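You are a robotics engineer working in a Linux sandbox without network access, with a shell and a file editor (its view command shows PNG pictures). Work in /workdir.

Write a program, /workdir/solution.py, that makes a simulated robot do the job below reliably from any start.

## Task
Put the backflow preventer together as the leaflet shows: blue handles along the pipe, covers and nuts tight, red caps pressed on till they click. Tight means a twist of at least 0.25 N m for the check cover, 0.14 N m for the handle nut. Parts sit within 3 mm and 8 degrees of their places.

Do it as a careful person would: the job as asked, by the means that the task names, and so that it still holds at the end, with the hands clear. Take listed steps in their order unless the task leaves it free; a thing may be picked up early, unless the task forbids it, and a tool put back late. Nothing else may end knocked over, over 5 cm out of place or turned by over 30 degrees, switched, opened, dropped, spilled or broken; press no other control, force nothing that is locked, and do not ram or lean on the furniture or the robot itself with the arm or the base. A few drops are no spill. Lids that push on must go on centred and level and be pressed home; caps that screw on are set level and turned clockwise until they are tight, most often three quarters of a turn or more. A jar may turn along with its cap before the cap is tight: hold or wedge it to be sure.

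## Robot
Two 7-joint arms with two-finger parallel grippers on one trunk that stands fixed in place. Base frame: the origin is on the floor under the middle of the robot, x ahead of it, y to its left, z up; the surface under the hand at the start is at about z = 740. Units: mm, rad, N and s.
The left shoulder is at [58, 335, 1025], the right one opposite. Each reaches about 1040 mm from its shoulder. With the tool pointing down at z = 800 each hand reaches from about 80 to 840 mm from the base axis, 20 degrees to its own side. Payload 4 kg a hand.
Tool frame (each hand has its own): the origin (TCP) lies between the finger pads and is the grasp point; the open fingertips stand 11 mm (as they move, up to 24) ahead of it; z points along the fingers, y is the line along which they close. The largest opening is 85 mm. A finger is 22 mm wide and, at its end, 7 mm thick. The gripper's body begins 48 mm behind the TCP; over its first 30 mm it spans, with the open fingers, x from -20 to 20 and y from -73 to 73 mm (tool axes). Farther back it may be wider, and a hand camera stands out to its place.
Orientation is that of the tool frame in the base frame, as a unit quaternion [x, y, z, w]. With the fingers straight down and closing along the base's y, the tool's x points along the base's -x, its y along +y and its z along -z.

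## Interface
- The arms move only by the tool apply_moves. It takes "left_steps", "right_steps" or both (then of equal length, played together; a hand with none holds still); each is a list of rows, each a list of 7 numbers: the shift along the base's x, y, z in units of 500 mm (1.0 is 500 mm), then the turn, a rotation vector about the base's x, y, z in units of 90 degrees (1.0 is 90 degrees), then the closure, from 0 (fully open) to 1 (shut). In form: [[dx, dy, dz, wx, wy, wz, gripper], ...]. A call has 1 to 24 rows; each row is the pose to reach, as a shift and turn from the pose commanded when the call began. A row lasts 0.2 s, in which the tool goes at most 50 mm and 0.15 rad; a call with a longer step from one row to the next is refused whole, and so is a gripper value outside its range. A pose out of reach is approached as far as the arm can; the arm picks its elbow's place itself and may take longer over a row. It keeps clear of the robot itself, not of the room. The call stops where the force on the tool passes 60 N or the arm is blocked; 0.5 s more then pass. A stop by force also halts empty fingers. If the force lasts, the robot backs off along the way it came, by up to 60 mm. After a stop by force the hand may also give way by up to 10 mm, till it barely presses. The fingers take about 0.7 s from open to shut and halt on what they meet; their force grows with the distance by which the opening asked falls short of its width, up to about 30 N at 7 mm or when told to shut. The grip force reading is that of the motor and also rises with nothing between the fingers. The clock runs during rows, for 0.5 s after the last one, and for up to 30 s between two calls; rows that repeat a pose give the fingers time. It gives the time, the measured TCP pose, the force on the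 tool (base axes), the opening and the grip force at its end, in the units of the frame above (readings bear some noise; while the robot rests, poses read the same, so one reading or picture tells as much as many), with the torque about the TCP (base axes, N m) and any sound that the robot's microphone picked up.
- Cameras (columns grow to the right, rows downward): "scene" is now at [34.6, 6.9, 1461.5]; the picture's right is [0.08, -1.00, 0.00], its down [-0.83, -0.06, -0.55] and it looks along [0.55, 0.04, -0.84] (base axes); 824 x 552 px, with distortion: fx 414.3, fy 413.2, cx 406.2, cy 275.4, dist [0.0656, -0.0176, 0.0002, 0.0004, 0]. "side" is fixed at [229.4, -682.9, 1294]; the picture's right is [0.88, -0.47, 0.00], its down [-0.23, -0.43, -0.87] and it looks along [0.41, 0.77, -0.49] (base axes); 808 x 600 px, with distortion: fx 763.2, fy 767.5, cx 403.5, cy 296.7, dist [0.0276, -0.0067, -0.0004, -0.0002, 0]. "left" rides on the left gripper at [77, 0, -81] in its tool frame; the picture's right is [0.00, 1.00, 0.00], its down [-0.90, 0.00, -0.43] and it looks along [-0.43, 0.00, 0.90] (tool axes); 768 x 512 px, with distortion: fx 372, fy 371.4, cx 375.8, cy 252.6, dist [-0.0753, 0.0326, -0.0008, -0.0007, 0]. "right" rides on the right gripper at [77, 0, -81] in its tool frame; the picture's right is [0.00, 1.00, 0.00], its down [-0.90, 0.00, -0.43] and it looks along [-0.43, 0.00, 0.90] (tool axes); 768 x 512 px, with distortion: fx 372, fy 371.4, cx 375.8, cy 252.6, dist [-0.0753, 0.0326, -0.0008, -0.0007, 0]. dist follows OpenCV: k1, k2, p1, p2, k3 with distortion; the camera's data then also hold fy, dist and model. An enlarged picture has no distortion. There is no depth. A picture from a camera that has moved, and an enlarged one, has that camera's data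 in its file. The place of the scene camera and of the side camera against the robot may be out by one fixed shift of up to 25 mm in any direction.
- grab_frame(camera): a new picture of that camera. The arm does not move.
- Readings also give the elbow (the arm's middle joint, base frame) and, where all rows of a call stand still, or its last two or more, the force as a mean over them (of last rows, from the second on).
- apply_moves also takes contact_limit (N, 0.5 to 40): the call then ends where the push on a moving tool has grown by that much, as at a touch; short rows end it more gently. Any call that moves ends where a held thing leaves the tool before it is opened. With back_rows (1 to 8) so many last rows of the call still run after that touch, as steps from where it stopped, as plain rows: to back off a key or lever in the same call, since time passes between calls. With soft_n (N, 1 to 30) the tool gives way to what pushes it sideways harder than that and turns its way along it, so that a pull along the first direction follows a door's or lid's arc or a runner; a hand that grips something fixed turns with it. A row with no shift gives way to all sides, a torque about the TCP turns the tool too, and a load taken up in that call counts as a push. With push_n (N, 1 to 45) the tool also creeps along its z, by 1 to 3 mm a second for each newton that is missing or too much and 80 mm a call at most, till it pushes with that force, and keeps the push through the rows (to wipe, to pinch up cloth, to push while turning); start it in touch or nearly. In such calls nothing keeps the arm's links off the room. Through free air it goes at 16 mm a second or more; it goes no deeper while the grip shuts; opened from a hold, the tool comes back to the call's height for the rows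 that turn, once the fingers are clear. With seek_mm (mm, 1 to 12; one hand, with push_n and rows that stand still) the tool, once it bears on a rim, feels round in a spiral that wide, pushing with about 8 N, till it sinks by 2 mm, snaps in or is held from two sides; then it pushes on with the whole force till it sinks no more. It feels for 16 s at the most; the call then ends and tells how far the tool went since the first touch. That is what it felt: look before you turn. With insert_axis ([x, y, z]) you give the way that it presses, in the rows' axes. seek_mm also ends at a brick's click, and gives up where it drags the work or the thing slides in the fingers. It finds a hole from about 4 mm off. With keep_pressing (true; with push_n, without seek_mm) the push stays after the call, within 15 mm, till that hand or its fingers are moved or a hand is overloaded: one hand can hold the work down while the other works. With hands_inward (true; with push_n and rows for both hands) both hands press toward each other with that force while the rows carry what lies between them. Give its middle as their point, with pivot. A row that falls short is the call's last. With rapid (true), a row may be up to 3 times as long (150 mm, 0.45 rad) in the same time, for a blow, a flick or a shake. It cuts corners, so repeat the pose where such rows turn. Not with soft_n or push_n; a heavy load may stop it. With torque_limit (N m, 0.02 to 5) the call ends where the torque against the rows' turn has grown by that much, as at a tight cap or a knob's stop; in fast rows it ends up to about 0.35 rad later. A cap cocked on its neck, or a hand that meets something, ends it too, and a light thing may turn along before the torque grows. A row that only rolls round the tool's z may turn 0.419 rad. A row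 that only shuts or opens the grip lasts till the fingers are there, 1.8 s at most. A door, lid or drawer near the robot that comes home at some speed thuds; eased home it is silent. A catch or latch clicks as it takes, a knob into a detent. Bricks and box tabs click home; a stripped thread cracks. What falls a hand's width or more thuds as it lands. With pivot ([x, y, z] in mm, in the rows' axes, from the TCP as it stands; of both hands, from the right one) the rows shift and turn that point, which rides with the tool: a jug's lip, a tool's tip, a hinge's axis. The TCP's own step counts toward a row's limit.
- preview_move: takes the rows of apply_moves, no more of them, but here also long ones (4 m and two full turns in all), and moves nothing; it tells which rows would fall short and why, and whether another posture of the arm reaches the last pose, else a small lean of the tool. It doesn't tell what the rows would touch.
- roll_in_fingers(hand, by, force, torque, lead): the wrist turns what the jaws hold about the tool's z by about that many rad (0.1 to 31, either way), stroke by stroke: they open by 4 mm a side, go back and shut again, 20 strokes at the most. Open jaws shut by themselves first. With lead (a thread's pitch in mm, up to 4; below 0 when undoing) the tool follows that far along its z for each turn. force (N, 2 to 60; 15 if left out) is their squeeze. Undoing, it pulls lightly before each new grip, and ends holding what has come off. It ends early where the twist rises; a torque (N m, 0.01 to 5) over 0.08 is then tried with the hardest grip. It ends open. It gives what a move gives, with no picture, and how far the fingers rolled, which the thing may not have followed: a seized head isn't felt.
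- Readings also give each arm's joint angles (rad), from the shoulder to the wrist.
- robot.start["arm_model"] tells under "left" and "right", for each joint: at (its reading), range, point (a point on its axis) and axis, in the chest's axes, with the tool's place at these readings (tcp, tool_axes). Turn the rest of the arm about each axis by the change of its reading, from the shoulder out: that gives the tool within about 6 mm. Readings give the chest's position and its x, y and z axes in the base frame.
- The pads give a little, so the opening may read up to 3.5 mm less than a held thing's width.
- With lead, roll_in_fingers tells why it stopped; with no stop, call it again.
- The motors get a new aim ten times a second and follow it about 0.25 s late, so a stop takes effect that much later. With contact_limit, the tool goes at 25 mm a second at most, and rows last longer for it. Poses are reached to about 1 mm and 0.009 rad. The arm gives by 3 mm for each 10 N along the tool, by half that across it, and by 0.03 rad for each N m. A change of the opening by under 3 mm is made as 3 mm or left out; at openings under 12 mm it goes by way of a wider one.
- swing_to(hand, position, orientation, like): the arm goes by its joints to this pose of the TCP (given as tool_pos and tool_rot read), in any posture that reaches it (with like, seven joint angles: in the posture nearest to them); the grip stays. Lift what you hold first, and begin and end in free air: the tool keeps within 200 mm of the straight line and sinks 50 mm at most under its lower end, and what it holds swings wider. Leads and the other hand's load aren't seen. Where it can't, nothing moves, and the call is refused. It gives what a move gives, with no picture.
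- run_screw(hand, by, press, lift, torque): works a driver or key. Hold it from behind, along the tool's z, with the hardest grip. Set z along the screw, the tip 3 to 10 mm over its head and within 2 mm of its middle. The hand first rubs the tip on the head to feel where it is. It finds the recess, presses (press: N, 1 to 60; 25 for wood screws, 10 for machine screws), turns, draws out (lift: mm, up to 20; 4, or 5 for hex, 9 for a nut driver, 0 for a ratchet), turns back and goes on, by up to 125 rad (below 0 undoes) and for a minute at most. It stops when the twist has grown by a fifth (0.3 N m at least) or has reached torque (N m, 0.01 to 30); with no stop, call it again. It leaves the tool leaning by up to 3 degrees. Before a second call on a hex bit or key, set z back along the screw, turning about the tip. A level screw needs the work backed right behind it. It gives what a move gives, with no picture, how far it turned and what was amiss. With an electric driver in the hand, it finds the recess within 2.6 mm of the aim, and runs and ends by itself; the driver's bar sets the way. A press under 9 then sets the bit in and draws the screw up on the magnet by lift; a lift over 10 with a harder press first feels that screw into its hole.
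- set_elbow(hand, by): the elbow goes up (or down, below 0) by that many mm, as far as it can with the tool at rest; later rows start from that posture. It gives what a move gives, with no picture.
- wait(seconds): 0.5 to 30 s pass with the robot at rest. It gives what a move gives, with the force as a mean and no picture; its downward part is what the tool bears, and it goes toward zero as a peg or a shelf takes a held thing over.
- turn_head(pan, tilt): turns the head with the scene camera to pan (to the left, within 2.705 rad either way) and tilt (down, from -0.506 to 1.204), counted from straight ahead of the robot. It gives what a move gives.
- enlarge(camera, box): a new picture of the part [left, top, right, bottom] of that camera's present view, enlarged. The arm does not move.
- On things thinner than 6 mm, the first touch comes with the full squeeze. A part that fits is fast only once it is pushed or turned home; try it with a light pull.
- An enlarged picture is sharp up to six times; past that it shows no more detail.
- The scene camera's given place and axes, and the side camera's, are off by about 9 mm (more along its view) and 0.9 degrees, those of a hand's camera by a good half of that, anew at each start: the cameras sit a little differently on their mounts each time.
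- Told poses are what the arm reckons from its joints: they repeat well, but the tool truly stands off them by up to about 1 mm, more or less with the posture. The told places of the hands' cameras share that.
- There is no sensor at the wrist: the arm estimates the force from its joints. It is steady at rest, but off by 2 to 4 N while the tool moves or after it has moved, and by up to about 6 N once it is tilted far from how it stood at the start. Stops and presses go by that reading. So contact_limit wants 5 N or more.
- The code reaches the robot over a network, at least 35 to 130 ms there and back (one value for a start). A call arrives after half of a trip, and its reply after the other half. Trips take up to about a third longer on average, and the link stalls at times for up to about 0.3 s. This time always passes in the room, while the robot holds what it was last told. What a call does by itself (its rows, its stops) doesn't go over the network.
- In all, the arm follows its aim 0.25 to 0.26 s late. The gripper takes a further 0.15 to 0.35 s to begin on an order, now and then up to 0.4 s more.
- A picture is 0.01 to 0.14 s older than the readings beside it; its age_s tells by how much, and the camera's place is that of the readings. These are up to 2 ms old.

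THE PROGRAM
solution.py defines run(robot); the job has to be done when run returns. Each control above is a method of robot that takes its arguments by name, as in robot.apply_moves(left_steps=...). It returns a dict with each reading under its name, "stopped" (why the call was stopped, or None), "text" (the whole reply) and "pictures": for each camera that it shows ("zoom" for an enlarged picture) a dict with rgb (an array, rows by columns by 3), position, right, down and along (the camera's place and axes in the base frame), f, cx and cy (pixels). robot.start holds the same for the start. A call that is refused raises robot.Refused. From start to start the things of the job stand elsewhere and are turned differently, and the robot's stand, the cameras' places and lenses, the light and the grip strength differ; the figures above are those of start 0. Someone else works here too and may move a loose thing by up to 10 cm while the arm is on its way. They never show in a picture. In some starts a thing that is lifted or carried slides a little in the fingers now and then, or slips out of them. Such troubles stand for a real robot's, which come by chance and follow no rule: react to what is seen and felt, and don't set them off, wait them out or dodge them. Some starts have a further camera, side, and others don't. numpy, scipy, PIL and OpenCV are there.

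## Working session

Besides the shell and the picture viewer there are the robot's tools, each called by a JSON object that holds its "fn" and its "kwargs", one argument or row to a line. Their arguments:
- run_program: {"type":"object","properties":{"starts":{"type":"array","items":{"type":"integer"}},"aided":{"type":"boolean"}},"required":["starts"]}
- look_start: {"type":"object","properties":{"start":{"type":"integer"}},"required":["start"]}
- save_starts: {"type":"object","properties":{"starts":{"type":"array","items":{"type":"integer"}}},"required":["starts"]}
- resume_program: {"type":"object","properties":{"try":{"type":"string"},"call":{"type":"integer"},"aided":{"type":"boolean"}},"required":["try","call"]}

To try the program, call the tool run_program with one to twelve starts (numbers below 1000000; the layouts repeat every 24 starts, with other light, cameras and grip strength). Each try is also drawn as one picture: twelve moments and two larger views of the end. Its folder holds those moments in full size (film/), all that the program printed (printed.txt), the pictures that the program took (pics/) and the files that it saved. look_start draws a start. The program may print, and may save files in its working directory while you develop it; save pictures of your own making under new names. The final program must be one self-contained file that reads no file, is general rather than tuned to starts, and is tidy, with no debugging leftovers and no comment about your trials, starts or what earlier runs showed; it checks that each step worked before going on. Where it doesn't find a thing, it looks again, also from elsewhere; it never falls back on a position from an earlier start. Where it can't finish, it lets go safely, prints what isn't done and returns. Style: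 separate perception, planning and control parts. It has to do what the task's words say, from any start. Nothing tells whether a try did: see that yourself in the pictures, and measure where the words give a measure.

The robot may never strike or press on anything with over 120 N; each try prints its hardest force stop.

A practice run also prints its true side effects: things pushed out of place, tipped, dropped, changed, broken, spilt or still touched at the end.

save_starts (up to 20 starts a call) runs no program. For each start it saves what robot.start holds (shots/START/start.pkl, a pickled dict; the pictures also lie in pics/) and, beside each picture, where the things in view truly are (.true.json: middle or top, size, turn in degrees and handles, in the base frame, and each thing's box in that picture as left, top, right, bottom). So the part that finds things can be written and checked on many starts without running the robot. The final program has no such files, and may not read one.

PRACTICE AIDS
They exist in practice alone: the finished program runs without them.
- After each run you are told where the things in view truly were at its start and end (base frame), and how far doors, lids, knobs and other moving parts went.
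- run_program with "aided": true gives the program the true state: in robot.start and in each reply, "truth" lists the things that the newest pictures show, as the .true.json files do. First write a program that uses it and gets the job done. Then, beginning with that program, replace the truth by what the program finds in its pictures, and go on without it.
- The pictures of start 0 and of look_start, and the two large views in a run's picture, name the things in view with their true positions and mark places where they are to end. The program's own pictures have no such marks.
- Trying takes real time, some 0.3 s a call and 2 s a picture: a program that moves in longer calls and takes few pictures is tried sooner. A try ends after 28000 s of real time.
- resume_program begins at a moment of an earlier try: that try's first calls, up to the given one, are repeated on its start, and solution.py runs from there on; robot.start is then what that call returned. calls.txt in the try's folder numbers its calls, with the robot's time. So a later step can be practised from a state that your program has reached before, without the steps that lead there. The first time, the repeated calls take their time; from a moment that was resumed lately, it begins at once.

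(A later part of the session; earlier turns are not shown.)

```bash
cd /workdir && ls && wc -l src/*.py *.py && cat mk.sh && cat src/00_dev.py src/10_geometry.py
```

```text
__pycache__
ba0.py
camtool.py
dev.py
dv.py
e1.py
e10.py
e2.py
e3.py
e4.py
e5.py
e6.py
e7.py
e8.py
e9.py
fit2.py
fitbody.py
fitparts.py
mk.sh
mont.py
ortho.py
parts_data.py
pics
runs
shots
solution.py
src
start0
starts.py
tmp
truth.py
tune.py
xl2.py
xl3.py
xlib.py
    16 src/00_dev.py
   170 src/10_geometry.py
    71 src/20_parts.py
   141 src/30_vision.py
    68 src/40_arm.py
   124 src/60_hand.py
    36 ba0.py
    14 camtool.py
    66 dev.py
    24 dv.py
    13 e1.py
    49 e10.py
    18 e2.py
    25 e3.py
    31 e4.py
    36 e5.py
   112 e6.py
    28 e7.py
    97 e8.py
    99 e9.py
    58 fit2.py
    43 fitbody.py
    42 fitparts.py
    12 mont.py
    27 ortho.py
    20 parts_data.py
   651 solution.py
     4 starts.py
     9 truth.py
    33 tune.py
    14 xl2.py
    11 xl3.py
    63 xlib.py
  2225 total
#!/bin/bash
cat src/[0-9]*.py "$@" > solution.py; python3 -m py_compile solution.py
import time, pickle, json, sys
LOG=[]; TAG=['']
def say(*a): print(*a,file=open('say.txt','a'))
def trace(link,control,arguments,reply):
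    link.n=getattr(link,'n',0)+1
    r=link.readings
    if control in ('grab_frame','enlarge'): return
    hs=[h for h in ('left','right') if h+'_steps' in arguments or arguments.get('hand')==h]
    extra=[l[:330] for l in reply['text'].split('\n') if not l.startswith(('left_','right_','chest','head pan','time')) and 'joints allow' not in l]
    opt=' '.join('%s=%s'%(k[:7],len(v) if k.endswith('steps') else (np.round(v,2).tolist() if not isinstance(v,(str,bool)) else v)) for k,v in arguments.items())
    say('  .%d'%link.n,r['time'],control[:5].replace('apply',''),opt,*['%s F%s T%s o%s/%s q%s'%(r[h+'_tool_pos'],r[h+'_wrist_force'],r[h+'_torque'][2],r[h+'_opening'],r[h+'_finger_force'],[round(r[h+'_joint angles'][k],1) for k in (2,5,6)]) for h in hs or (['left','right'] if control=='wait' else [])],*extra)
def keep(hand,pic,box):
    pic={k:v for k,v in pic.items() if k!='truth'}; pic['rgb']=cv2.imencode('.jpg',np.asarray(pic['rgb'])[...,::-1],[1,97,cv2.IMWRITE_JPEG_SAMPLING_FACTOR,cv2.IMWRITE_JPEG_SAMPLING_FACTOR_444])[1]
    h=hand.side
    LOG.append(dict(n=hand.link.n,tag=TAG[0],cam=h,box=box,pic=pic,mount=hand.mount,state={k:v for k,v in hand.link.readings.items() if k.startswith(h)}))
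def save(): pickle.dump(LOG,open('log.pkl','wb'))
import itertools
from dataclasses import dataclass

import cv2
import numpy as np
from scipy.spatial.transform import Rotation

# ======================================================================================
# Geometry. Lengths are in mm, angles in rad; a pose is a 4 x 4 matrix.
# ======================================================================================

X, Y, UP = np.eye(3)


def unit(v):
    return v / np.maximum(np.linalg.norm(v, axis=-1, keepdims=True), 1e-12)


def length(v):
    return float(np.linalg.norm(v))


def turn(rotvec):
    return cv2.Rodrigues(np.asarray(rotvec, float))[0]


def rotvec_of(rot):
    return Rotation.from_matrix(rot).as_rotvec()


def angle_between(a, b):
    return float(np.arctan2(length(np.cross(a, b)), np.dot(a, b)))


def swing(a, b):
    """The shortest rotation that takes direction a to direction b."""
    axis = np.cross(a, b)
    if length(axis) < 1e-9:
        axis = np.cross(a, X if abs(a[0]) < 0.9 else Y)
    return turn(unit(axis) * angle_between(a, b))


def wrap(angle, period=2 * np.pi):
    return (angle + period / 2) % period - period / 2


def heading(v):
    return float(np.arctan2(v[1], v[0]))


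def level(angle):
    """The horizontal direction with this heading."""
    return np.array([np.cos(angle), np.sin(angle), 0.0])


def pose(position=(0, 0, 0), rot=np.eye(3)):
    matrix = np.eye(4)
    matrix[:3, :3], matrix[:3, 3] = rot, position
    return matrix


def inverse(p):
    return pose(-p[:3, :3].T @ p[:3, 3], p[:3, :3].T)


def apply(p, points):
    return np.asarray(points, float) @ p[:3, :3].T + p[:3, 3]


def shifted(p, by):
    return pose(p[:3, 3] + by, p[:3, :3])


def nudged(p, step):
    """The pose shifted by step[:3] and turned about its own origin by step[3:], in outer axes."""
    return pose(p[:3, 3] + step[:3], turn(step[3:]) @ p[:3, :3])


class Shape:
    """A solid made of convex four-sided faces, which can tell the edges that a camera sees of it."""

    def __init__(self, vertices, faces):
        self.vertices, self.faces = np.asarray(vertices, float), np.asarray(faces)
        corner = self.vertices[self.faces]
        self.normals = unit(np.cross(corner[:, 2] - corner[:, 0], corner[:, 3] - corner[:, 1]))
        ends = np.sort(np.stack([self.faces, np.roll(self.faces, -1, 1)], -1).reshape(-1, 2), 1)
        order = np.lexsort(ends.T)
        paired = np.flatnonzero((ends[order[1:]] == ends[order[:-1]]).all(1))
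        self.edges = ends[order[paired]]
        self.sides = np.stack([order[paired], order[paired + 1]], 1) // 4
        self.crease = (self.normals[self.sides[:, 0]] * self.normals[self.sides[:, 1]]).sum(1) < 0.88

    def __add__(self, other):
        return Shape(np.vstack([self.vertices, other.vertices]),
                     np.vstack([self.faces, other.faces + len(self.vertices)]))

    def at(self, position=(0, 0, 0), rot=np.eye(3)):
        return Shape(self.vertices @ rot.T + position, self.faces)

    def facing(self, eye):
        return ((eye - self.vertices[self.faces[:, 0]]) * self.normals).sum(1) > 0

    def hides(self, eye, points):
        """Which of the points lie behind the shape, seen from the eye."""
        front = self.facing(eye)
        corner = self.vertices[self.faces[front]] - eye
        normals, rays = self.normals[front], (points - eye).T.astype(np.float32)
        hidden = normals.astype(np.float32) @ rays < (normals * corner[:, 0]).sum(1)[:, None] - 0.05
        for k in range(4):
            hidden &= np.cross(corner[:, k], corner[:, (k + 1) % 4]).astype(np.float32) @ rays <= 0
        return hidden.any(0)

    def outline(self, eye, spacing):
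        """Points along the creases and contours in sight, spaced by an angle of view.

        Gives each point's edge and its share of the way along that edge."""
        front = self.facing(eye)[self.sides]
        shown = np.flatnonzero((front[:, 0] != front[:, 1]) | (self.crease & front.any(1)))
        ends = unit(self.vertices[self.edges[shown]] - eye)
        span = np.linalg.norm(ends[:, 1] - ends[:, 0], axis=1)
        total = np.cumsum(span)
        along = np.arange(spacing / 2, total[-1], spacing)
        index = np.searchsorted(total, along)
        edge, share = shown[index], 1 - (total[index] - along) / span[index]
        seen = ~self.hides(eye, self.on_edges(edge, share)[0])
        return edge[seen], share[seen]

    def on_edges(self, edge, share):
        a, b = self.vertices[self.edges[edge, 0]], self.vertices[self.edges[edge, 1]]
        return a + (b - a) * share[:, None], unit(b - a)


def skin(rings):
    """The solid bounded by a closed series of rings of points. A ring of like points is a pole."""
    rings = np.asarray(rings, float)
    ring = np.arange(rings.size // 3).reshape(rings.shape[:2])
    pole = np.ptp(rings, axis=1).max(1) < 1e-9
    ring[pole] = ring[pole, :1]
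    upper = np.roll(ring, -1, 0)
    faces = np.stack([ring, np.roll(ring, -1, 1), np.roll(upper, -1, 1), upper], -1)
    return Shape(rings.reshape(-1, 3), faces[~(pole & np.roll(pole, -1))].reshape(-1, 4))


def circle(radius, height, sides, phase=0.0):
    return [radius * level(phase + 2 * np.pi * k / sides) + height * UP for k in range(sides)]


def lathe(profile, sides=24, phase=0.0):
    """The solid swept by a closed (radius, height) profile that runs outward at the bottom."""
    return skin([circle(radius, height, sides, phase) for radius, height in profile])


def rod(radius, bottom, top, sides=24, phase=0.0, chamfer=0.0):
    crown = [(radius, top - chamfer), (radius - chamfer, top)] if chamfer else [(radius, top)]
    return lathe([(0, bottom), (radius, bottom), *crown, (0, top)], sides, phase)


def hexagon(flats, bottom, top, phase=0.0):
    return rod(flats / np.sqrt(3), bottom, top, 6, phase)


def block(low, high):
    return Shape(list(itertools.product(*zip(low, high))),
                 [(0, 1, 3, 2), (4, 6, 7, 5), (0, 4, 5, 1), (2, 3, 7, 6), (0, 2, 6, 4), (1, 5, 7, 3)])


def slab(corners, half):
    """The solid between x = -half and x = half over four (y, z) corners, given counterclockwise."""
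    a, b, c, d = corners
    return Shape([(x, *corner) for x in (-half, half) for corner in (a, d, b, c)], block(-UP, UP).faces)
```

```bash
cd /workdir && cat src/20_parts.py src/30_vision.py
```

```text
# ======================================================================================
# The things of the job. A part's frame has its origin under its middle and z along its axis.
# The body's frame has its origin under the plate, x along the pipe and the cocks toward -y.
# ======================================================================================

TABLE, BOARD = 740.0, 749.0
CHAMBERS, STEMS = [(-42, 0), (42, 0)], [(-128, 0), (128, 0)]
COCKS = [(-86, -40), (0, -40), (86, -40)]


def body_shape():
    shape = block((-159.7, -59.4, 0), (159.7, 59.4, 10)) + block((-55, -56.9, 9), (55, -42.8, 10.2))
    shape += rod(16, -110, 110).at((0, 0, 42), turn(Y * np.pi / 2))
    for x, y in CHAMBERS:
        shape += lathe([(0, 21), (16, 21.5), (19.5, 24), (22, 28), (23, 33), (23, 83.1), (19.55, 83.1),
                        (18.35, 81.9), (18.35, 61.1), (0, 61.1)], 40).at((x, y, 0))
    for x, y in STEMS:
        shape += (rod(9.9, 45, 67.8) + rod(5.55, 67, 77.5, 4, np.pi / 4) + rod(4, 77, 89, 16, chamfer=1)).at((x, y, 0))
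        valve = hexagon(33, 100.3, 112.7, np.pi / 6) + hexagon(33, 143.3, 155.7, np.pi / 6) + rod(18.55, 82, 94)
        valve += lathe([(0, 112), (16.2, 112), (18, 118), (19, 124), (19, 132), (18, 138), (16.2, 144), (0, 144)])
        shape += valve.at((0, 0, 42), turn(Y * np.sign(x) * np.pi / 2))
    for x, y in COCKS:
        shape += (hexagon(14.8, 35.3, 56, np.pi / 6) + rod(4.8, 55, 66, 16, chamfer=1)).at((x, y, 0))
        shape += rod(5.9, 5, 38, 12).at((x, 0, 42.1), turn(X * np.pi / 2))
    return shape


def handle_shape():
    def ring(quarter, z):
        half = quarter + [(-x, y) for x, y in quarter[::-1]]
        return [(side * x, side * y, z) for side in (1, -1) for x, y in half]
    rim, hole = [(29, 4.4), (28.4, 6.2), (26.8, 7), (9, 8.9)], [(4.3, 2), (4.3, 4.3), (3, 4.3), (1.5, 4.3)]
    return skin([ring(hole, 0), ring(rim, 0), ring(rim, 11), ring(hole, 11)])


BODY = body_shape()


@dataclass(eq=False)
class Kind:
    name: str
    shape: Shape


CAP = Kind("cap", lathe([(0, 11), (5.1, 11), (5.1, 1), (6.1, 0), (8.4, 0), (8.4, 14.8), (7.1, 16), (0, 16)]))
SEAT = Kind("seat", lathe([(8.9, 0), (17, 0), (18, 1), (18, 30.9), (15.9, 30.9), (14.9, 29.9), (14.9, 4.9),
                           (9.9, 4.9), (8.9, 3.9)], 36))
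POPPET = Kind("poppet", lathe([(0, 0), (7, 0), (8.4, 1.5), (8.4, 5), (13.4, 5), (14.4, 6), (14.4, 10.5), (4.5, 10.5),
                               (4.5, 45.2), (3.3, 46.4), (0, 46.4)], 32))
SPRING = Kind("spring", lathe([(6, 0), (7.7, 0), (7.7, 33), (6, 33)]))
GASKET = Kind("gasket", lathe([(18.3, 0), (22.65, 0), (22.65, 3.5), (18.3, 3.5)], 36))
COVER = Kind("cover", lathe([(0, 18), (23.4, 18), (23.4, 0), (27, 0), (27, 17), (20, 21.5), (13, 25), (0, 25)], 36)
             + hexagon(31.6, 21, 38.3, np.pi / 6))
HANDLE = Kind("handle", handle_shape())
NUT = Kind("nut", lathe([(4.2, 0), (6, 0), (6, 6.49), (4.2, 6.49)]) + hexagon(13.1, 0, 6.5, np.pi / 6))


def fingertip(opening):
    """How far the fingertips stand ahead of the TCP."""
    return float(np.interp(opening, (0, 17, 29, 42, 59, 72, 85), (24.1, 24.3, 23.7, 22.1, 19.1, 15.5, 11.0)))


def fingers_shape(opening):
    """Both fingers with their links in the tool's frame, a little larger than they are."""
    gap, tip = opening / 2, fingertip(opening)
    finger = block((-11.5, gap - 0.4, tip - 38), (11.5, gap + 8, tip + 0.5))
    finger += slab([(gap + 1, tip - 48), (gap + 17, tip - 48), (gap + 14, tip - 1), (gap + 1, tip - 1)], 9)
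    finger += slab([(max(gap - 9, 0), -64), (78, -64), (gap + 38, tip - 48), (gap + 1, tip - 41)], 17)
    return finger + finger.at(rot=turn(np.pi * UP))


# ======================================================================================
# Perception: pictures, and fitting shapes to their edges
# ======================================================================================

CAMERA_PITCH = np.radians(25.5)
CAMERA_MOUNT = pose((77, 0, -81), turn(-CAMERA_PITCH * Y) @ turn(np.pi / 2 * UP))
STANCE_ERROR = 0.35


class View:
    """A hand camera's picture without distortion, and where it was taken from."""

    def __init__(self, picture, tool, mount, opening):
        self.focal = np.array([picture["f"], picture.get("fy", picture["f"])], float)
        self.centre = np.array([picture["cx"], picture["cy"]], float)
        self.rgb = np.asarray(picture["rgb"])
        if picture.get("dist") is not None:
            matrix = np.array([[self.focal[0], 0, self.centre[0]], [0, self.focal[1], self.centre[1]], [0, 0, 1]])
            self.rgb = cv2.undistort(self.rgb, matrix, np.array(picture["dist"], float))
        self.size = np.array(self.rgb.shape[1::-1])
        self.tool, self.mount, self.fingers = tool, mount, fingers_shape(opening)
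        self.layers = []

    @property
    def pose(self):
        return self.tool @ self.mount

    def pixels(self, local):
        return local[..., :2] / np.maximum(local[..., 2:], 1.0) * self.focal + self.centre

    def project(self, points):
        return self.pixels(apply(inverse(self.pose), points))

    def rays(self, pixels):
        flat = (np.asarray(pixels, float) - self.centre) / self.focal
        return np.concatenate([flat, np.ones_like(flat[..., :1])], -1) @ self.pose[:3, :3].T

    def on_level(self, pixels, height):
        rays, eye = self.rays(pixels), self.pose[:3, 3]
        return eye + rays * (height - eye[2]) / np.minimum(rays[..., 2:], -1e-3)

    def scale(self, point):
        """Pixels for each mm at this point."""
        return self.focal[0] / max(apply(inverse(self.pose), point)[2], 20.0)

    def shows(self, points):
        """Which of the points are in the picture and not behind the fingers."""
        pixels = self.project(points)
        inside = (pixels > 4).all(1) & (pixels < self.size - 5).all(1)
        return inside & ~self.fingers.hides(self.mount[:3, 3], apply(inverse(self.tool), points))

    def layer(self, depth):
        """The smoothed picture, halved so many times."""
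        while len(self.layers) <= depth:
            self.layers.append(cv2.pyrDown(self.layers[-1]) if self.layers
                               else cv2.GaussianBlur(self.rgb.astype(np.float32), (0, 0), 0.8))
        return self.layers[depth]

    def edges_across(self, pixels, normals, reach):
        """The strongest edges that cross short lines: their offsets in pixels, weights and pixel size."""
        depth = int(np.clip(np.ceil(np.log2(reach / 9)), 0, 3))
        steps = np.arange(-np.ceil(reach / 2 ** depth) - 2, np.ceil(reach / 2 ** depth) + 3)
        line = pixels[:, None] / 2 ** depth + steps[:, None] * normals[:, None]
        profile = 0
        for aside in (-2, 0, 2):
            where = (line + aside * normals[:, None, ::-1] * (1, -1)).astype(np.float32)
            profile += cv2.remap(self.layer(depth), where, None, cv2.INTER_LINEAR, borderMode=cv2.BORDER_REPLICATE) / 3
        slope = np.linalg.norm(profile[:, 2:] - profile[:, :-2], axis=2) / 2
        a, b, c = slope[:, :-2], slope[:, 1:-1], slope[:, 2:]
        strength = np.where((b > a) & (b >= c), b, 0)
        offset = steps[2:-2] + np.clip(0.5 * (a - c) / np.minimum(a - 2 * b + c, -1e-6), -0.5, 0.5)
        best = np.argsort(-strength, 1)[:, :4]
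        strength = np.take_along_axis(strength, best, 1) ** 2
        return np.take_along_axis(offset, best, 1) * 2 ** depth, strength / (strength + 30), 2 ** depth


@dataclass
class Fit:
    pose: np.ndarray
    match: float = 0.0
    mount_error: np.ndarray = None


def edge_evidence(shape, where, view, camera, reach, hiders):
    """For points on the shape's outline: how its shift and turn, and the camera's, move each across
    its edge, and the picture's edges near it. All are in pixels of the layer that was searched."""
    eye, scale = camera[:3, 3], view.scale(where[:3, 3])
    spacing = max(5.0, 0.6 * reach * scale) / view.focal[0]
    local, along = shape.on_edges(*shape.outline(apply(inverse(where), eye), spacing))
    points, along = apply(where, local), along @ where[:3, :3].T
    keep = view.shows(points)
    for other, its_pose in hiders:
        keep &= ~other.hides(apply(inverse(its_pose), eye), apply(inverse(its_pose), points))
    if keep.sum() < 4:
        return None
    points, seen, along = points[keep], apply(inverse(camera), points[keep]), along[keep] @ camera[:3, :3]
    pixels = view.pixels(seen)
    normals = unit(view.pixels(seen + 0.01 * along) - pixels)[:, ::-1] * (1, -1)
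    offsets, weights, size = view.edges_across(pixels, normals, max(reach * scale, 3.0))
    pull = np.c_[normals * view.focal, -(normals * (pixels - view.centre)).sum(1)] / seen[:, 2:] / size
    outer = pull @ camera[:3, :3].T
    return (np.c_[outer, np.cross(points - where[:3, 3], outer)], -np.c_[pull, np.cross(seen, pull)],
            offsets / size, weights)


def fit_shape(shape, guess, views, doubt, reaches, hiders=(), stance=STANCE_ERROR, mount_doubt=None):
    """Moves the shape till its edges lie on the pictures' edges.

    doubt is how far the guess may be out (six standard deviations, or their covariance); reaches are the
    distances at which edges are sought, pass by pass. The tool may stand off each told pose by stance.
    With mount_doubt, the camera's seat on the hand is fitted too."""
    stations = [tuple(view.tool[:3, 3]) for view in views]
    slots = [12 + 3 * list(dict.fromkeys(stations)).index(station) for station in stations]
    spread = np.full(max(slots) + 3, max(stance, 1e-6))
    spread[6:12] = 1e-6 if mount_doubt is None else mount_doubt
    prior = np.diag(spread ** -2.0)
    prior[:6, :6] = np.linalg.inv(doubt if np.ndim(doubt) == 2 else np.diag(np.square(doubt)))
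    state, match = np.zeros(len(spread)), 0.0
    for reach in reaches:
        rows = []
        for view, slot in zip(views, slots):
            camera = shifted(view.pose, state[slot:slot + 3]) @ nudged(np.eye(4), state[6:12])
            evidence = edge_evidence(shape, nudged(guess, state[:6]), view, camera, reach, hiders)
            if evidence:
                slope = np.zeros((len(evidence[0]), len(state)))
                slope[:, :6], slope[:, 6:12], slope[:, slot:slot + 3] = *evidence[:2], -evidence[0][:, :3]
                rows.append((slope, *evidence[2:]))
        if not rows:
            return Fit(guess)
        slope, offsets, weights = map(np.concatenate, zip(*rows))
        step = np.zeros(len(state))
        for width in np.geomspace(max(np.abs(offsets).max() / 2, 1.0), 1.0, 7):
            share = weights * np.exp(-0.5 * ((offsets - (slope @ step)[:, None]) / width) ** 2)
            total = share.sum(1)
            trust = total / (total + 0.15) / (2 * width) ** 2
            step = np.linalg.solve(slope.T @ (slope * trust[:, None]) + prior,
                                   slope.T @ (trust * (share * offsets).sum(1) / (total + 1e-9)) - prior @ state)
        state, match = state + step, float(share.max(1).mean())
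    return Fit(nudged(guess, state[:6]), match, state[6:12])
```

```bash
cd /workdir && cat src/40_arm.py src/60_hand.py
```

```text
# ======================================================================================
# Planning: what an arm can reach, and by which way
# ======================================================================================

DOWN = np.diag([-1.0, 1.0, -1.0])


def tool_rot(yaw, lean=(0, 0, 0)):
    """The tool turned by yaw from its resting orientation, then leant by a horizontal rotation vector."""
    return turn(lean) @ turn(yaw * UP) @ DOWN


def yaw_and_lean(rot):
    lean = rotvec_of(swing(-UP, rot[:, 2])) if rot[2, 2] > -1 + 1e-10 else np.zeros(3)
    return heading((turn(-lean) @ rot @ DOWN)[:, 0]), lean


class Reach:
    """A shoulder-elbow-wrist model of one arm, with the elbow up."""

    def __init__(self, model, chest):
        point = np.array(model["point"])
        self.shoulder = point[1] + chest
        self.upper, self.fore = length(point[3] - point[1]), length(point[5] - point[3])
        self.hand = length(model["tcp"] - point[5])
        self.roll_sign = -np.sign(np.dot(model["axis"][6], np.array(model["tool_axes"])[2]))
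        self.bend_limit = model["range"][5][1]

    def wrist(self, tool):
        return tool[:3, 3] - self.hand * tool[:3, 2]

    def azimuth(self, point):
        return heading(point - self.shoulder)

    def elbow(self, tool):
        line = self.wrist(tool) - self.shoulder
        span, along = length(line), unit(line)
        near = min((span ** 2 + self.upper ** 2 - self.fore ** 2) / (2 * span), self.upper)
        return self.shoulder + near * along + np.sqrt(self.upper ** 2 - near ** 2) * unit(UP - along[2] * along)

    def spare(self, tool):
        """How far, in mm, the pose is from being out of reach; below zero if it is."""
        span = length(self.wrist(tool) - self.shoulder)
        bend = angle_between(self.wrist(tool) - self.elbow(tool), tool[:3, 2])
        return min(self.upper + self.fore - 12 - span, span - 270, (self.bend_limit - 0.08 - bend) * 200)

    def twist(self, tool):
        """The last joint's angle: zero with the camera on the far side, growing with yaw."""
        across = np.cross(level(self.azimuth(self.wrist(tool))), UP)
        hinge = np.cross(tool[:3, 2], unit(self.wrist(tool) - self.elbow(tool)))
        hinge = hinge * np.sign(hinge @ across) + 0.1 * across
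        return float(np.arctan2(hinge @ tool[:3, 0], hinge @ tool[:3, 1])) * -1

    def way(self, start, goal, twist_now, step, turn_step):
        """Poses from start to goal that turn the way round which the last joint allows."""
        (yaw0, lean0), (yaw1, lean1) = yaw_and_lean(start[:3, :3]), yaw_and_lean(goal[:3, :3])
        by = wrap(yaw1 - yaw0)
        twist = twist_now + wrap(self.twist(start) - twist_now)
        swung = wrap(self.azimuth(self.wrist(goal)) - self.azimuth(self.wrist(start)))
        if abs(twist + by - swung) > np.pi + 0.15 * (abs(by) < 0.5):
            by -= 2 * np.pi * np.sign(twist + by - swung)
        count = int(np.ceil(max(length(goal[:3, 3] - start[:3, 3]) / step,
                                np.hypot(by, length(lean1 - lean0)) / turn_step, 1)))
        return [pose(start[:3, 3] + (goal[:3, 3] - start[:3, 3]) * t,
                     tool_rot(yaw0 + by * t, lean0 + (lean1 - lean0) * t))
                for t in np.arange(1, count + 1) / count]


# ======================================================================================
# Control: one hand
# ======================================================================================

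class Setback(Exception):
    """A step did not go as planned; it may be tried again."""


class Link:
    """The robot's controls, with its latest readings."""

    def __init__(self, robot):
        self.robot, self.readings = robot, robot.start

    def call(self, control, **arguments):
        try:
            reply = getattr(self.robot, control)(**arguments)
        except self.robot.Refused as refusal:
            raise Setback(f"{control} was refused: {refusal}") from refusal
        if "left_tool_pos" in reply:
            self.readings = reply
        trace(self, control, arguments, reply)  #DEV
        return reply


class Hand:
    """Moves one arm and its gripper, and keeps track of the pose last commanded."""

    def __init__(self, link, side):
        self.link, self.side = link, side
        start = link.robot.start
        self.reach = Reach(start["arm_model"][side], np.array(start["chest position"]))
        self.aim, self.asked = self.pose, min(self.opening, 85.0)
        self.mount, self.lens = CAMERA_MOUNT, start["pictures"][side]

    def reading(self, name):
        return np.array(self.link.readings[f"{self.side}_{name}"], float)

    @property
    def pose(self):
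        return pose(self.reading("tool_pos"), Rotation.from_quat(self.reading("tool_rot")).as_matrix())

    @property
    def opening(self):
        return float(self.reading("opening"))

    @property
    def force(self):
        return self.reading("wrist_force")

    @property
    def twist(self):
        return self.reach.roll_sign * self.reading("joint angles")[6]

    def play(self, poses, **options):
        """Runs through the poses, in as few calls as may be. Gives the reply of the last call."""
        while True:
            rows = [np.r_[(p[:3, 3] - self.aim[:3, 3]) / 500,
                          rotvec_of(p[:3, :3] @ self.aim[:3, :3].T) / (np.pi / 2), 1 - self.asked / 85]
                    for p in poses[:24]]
            count = next((k + 1 for k, row in enumerate(rows) if length(row[3:6]) > 1.7), len(rows))
            reply = self.link.call("apply_moves", **options,
                                   **{f"{self.side}_steps": [row.tolist() for row in rows[:count]]})
            self.aim, poses = poses[count - 1], poses[count:]
            if reply["stopped"] or "out of reach" in reply["text"] or {"push_n", "soft_n"} & set(options):
                self.aim = self.pose
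                return reply
            if not poses:
                return reply

    def move(self, *goals, step=40.0, **options):
        """Moves through the goals in straight lines and comes to rest at the last."""
        poses, twist = [self.aim], self.twist
        for goal in goals:
            way = self.reach.way(poses[-1], goal, twist, step, 0.125)
            for p in way:
                twist += wrap(self.reach.twist(p) - twist)
            poses += way
        reply = self.play(poses[1:] + [goals[-1]] * 2, **options)
        if reply["stopped"] or "out of reach" in reply["text"]:
            raise Setback(reply["stopped"] or "a pose was out of reach")
        if length(self.pose[:3, 3] - self.aim[:3, 3]) > 1.0 and not options:
            self.aim = self.pose
            self.play(self.reach.way(self.aim, goals[-1], self.twist, 10, 0.1) + [goals[-1]] * 2)
        self.aim = nudged(self.aim, 0.3 * np.r_[self.pose[:3, 3] - self.aim[:3, 3],
                                                rotvec_of(self.pose[:3, :3] @ self.aim[:3, :3].T)])

    def feel(self, by, limit=6.0, step=2.5):
        """Moves by this shift till something is touched. Tells whether it was."""
        count = min(int(np.ceil(length(by) / step)), 24)
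        poses = [shifted(self.aim, np.asarray(by) * k / count) for k in range(1, count + 1)]
        return bool(self.play(poses, contact_limit=limit)["stopped"])

    def grip(self, opening):
        """Drives the fingers to this opening, and gives the one that they reach."""
        self.asked = float(np.clip(opening, 0, 85))
        self.play([self.aim] * 2)
        return self.opening

    def use(self, control, **arguments):
        """Calls one of the robot's own routines for this hand."""
        reply = self.link.call(control, hand=self.side, **arguments)
        self.aim, self.asked = self.pose, min(self.opening, 85.0)
        return reply

    def picture(self, box=None):
        """A view through the hand's camera: the whole of it, or this box of pixels enlarged."""
        if box is None:
            picture = self.link.call("grab_frame", camera=self.side)["pictures"][self.side]
        else:
            picture = self.link.call("enlarge", camera=self.side, box=[int(v) for v in box])["pictures"]["zoom"]
        keep(self, picture, box)  #DEV
        return View(picture, self.pose, self.mount, self.opening)

    def close_up(self, point, span):
        """An enlarged view, span mm high, round this point."""
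        local = apply(inverse(self.pose @ self.mount), point)
        size = np.array(np.shape(self.lens["rgb"])[1::-1])
        half = size / size[1] * np.clip(round(span * self.lens["f"] / local[2] / 4) * 2, size[1] // 12, size[1] // 2)
        middle = np.clip(np.round(local[:2] / local[2] * self.lens["f"] + (self.lens["cx"], self.lens["cy"])),
                         half, size - half)
        return self.picture([*(middle - half), *(middle + half)])
```

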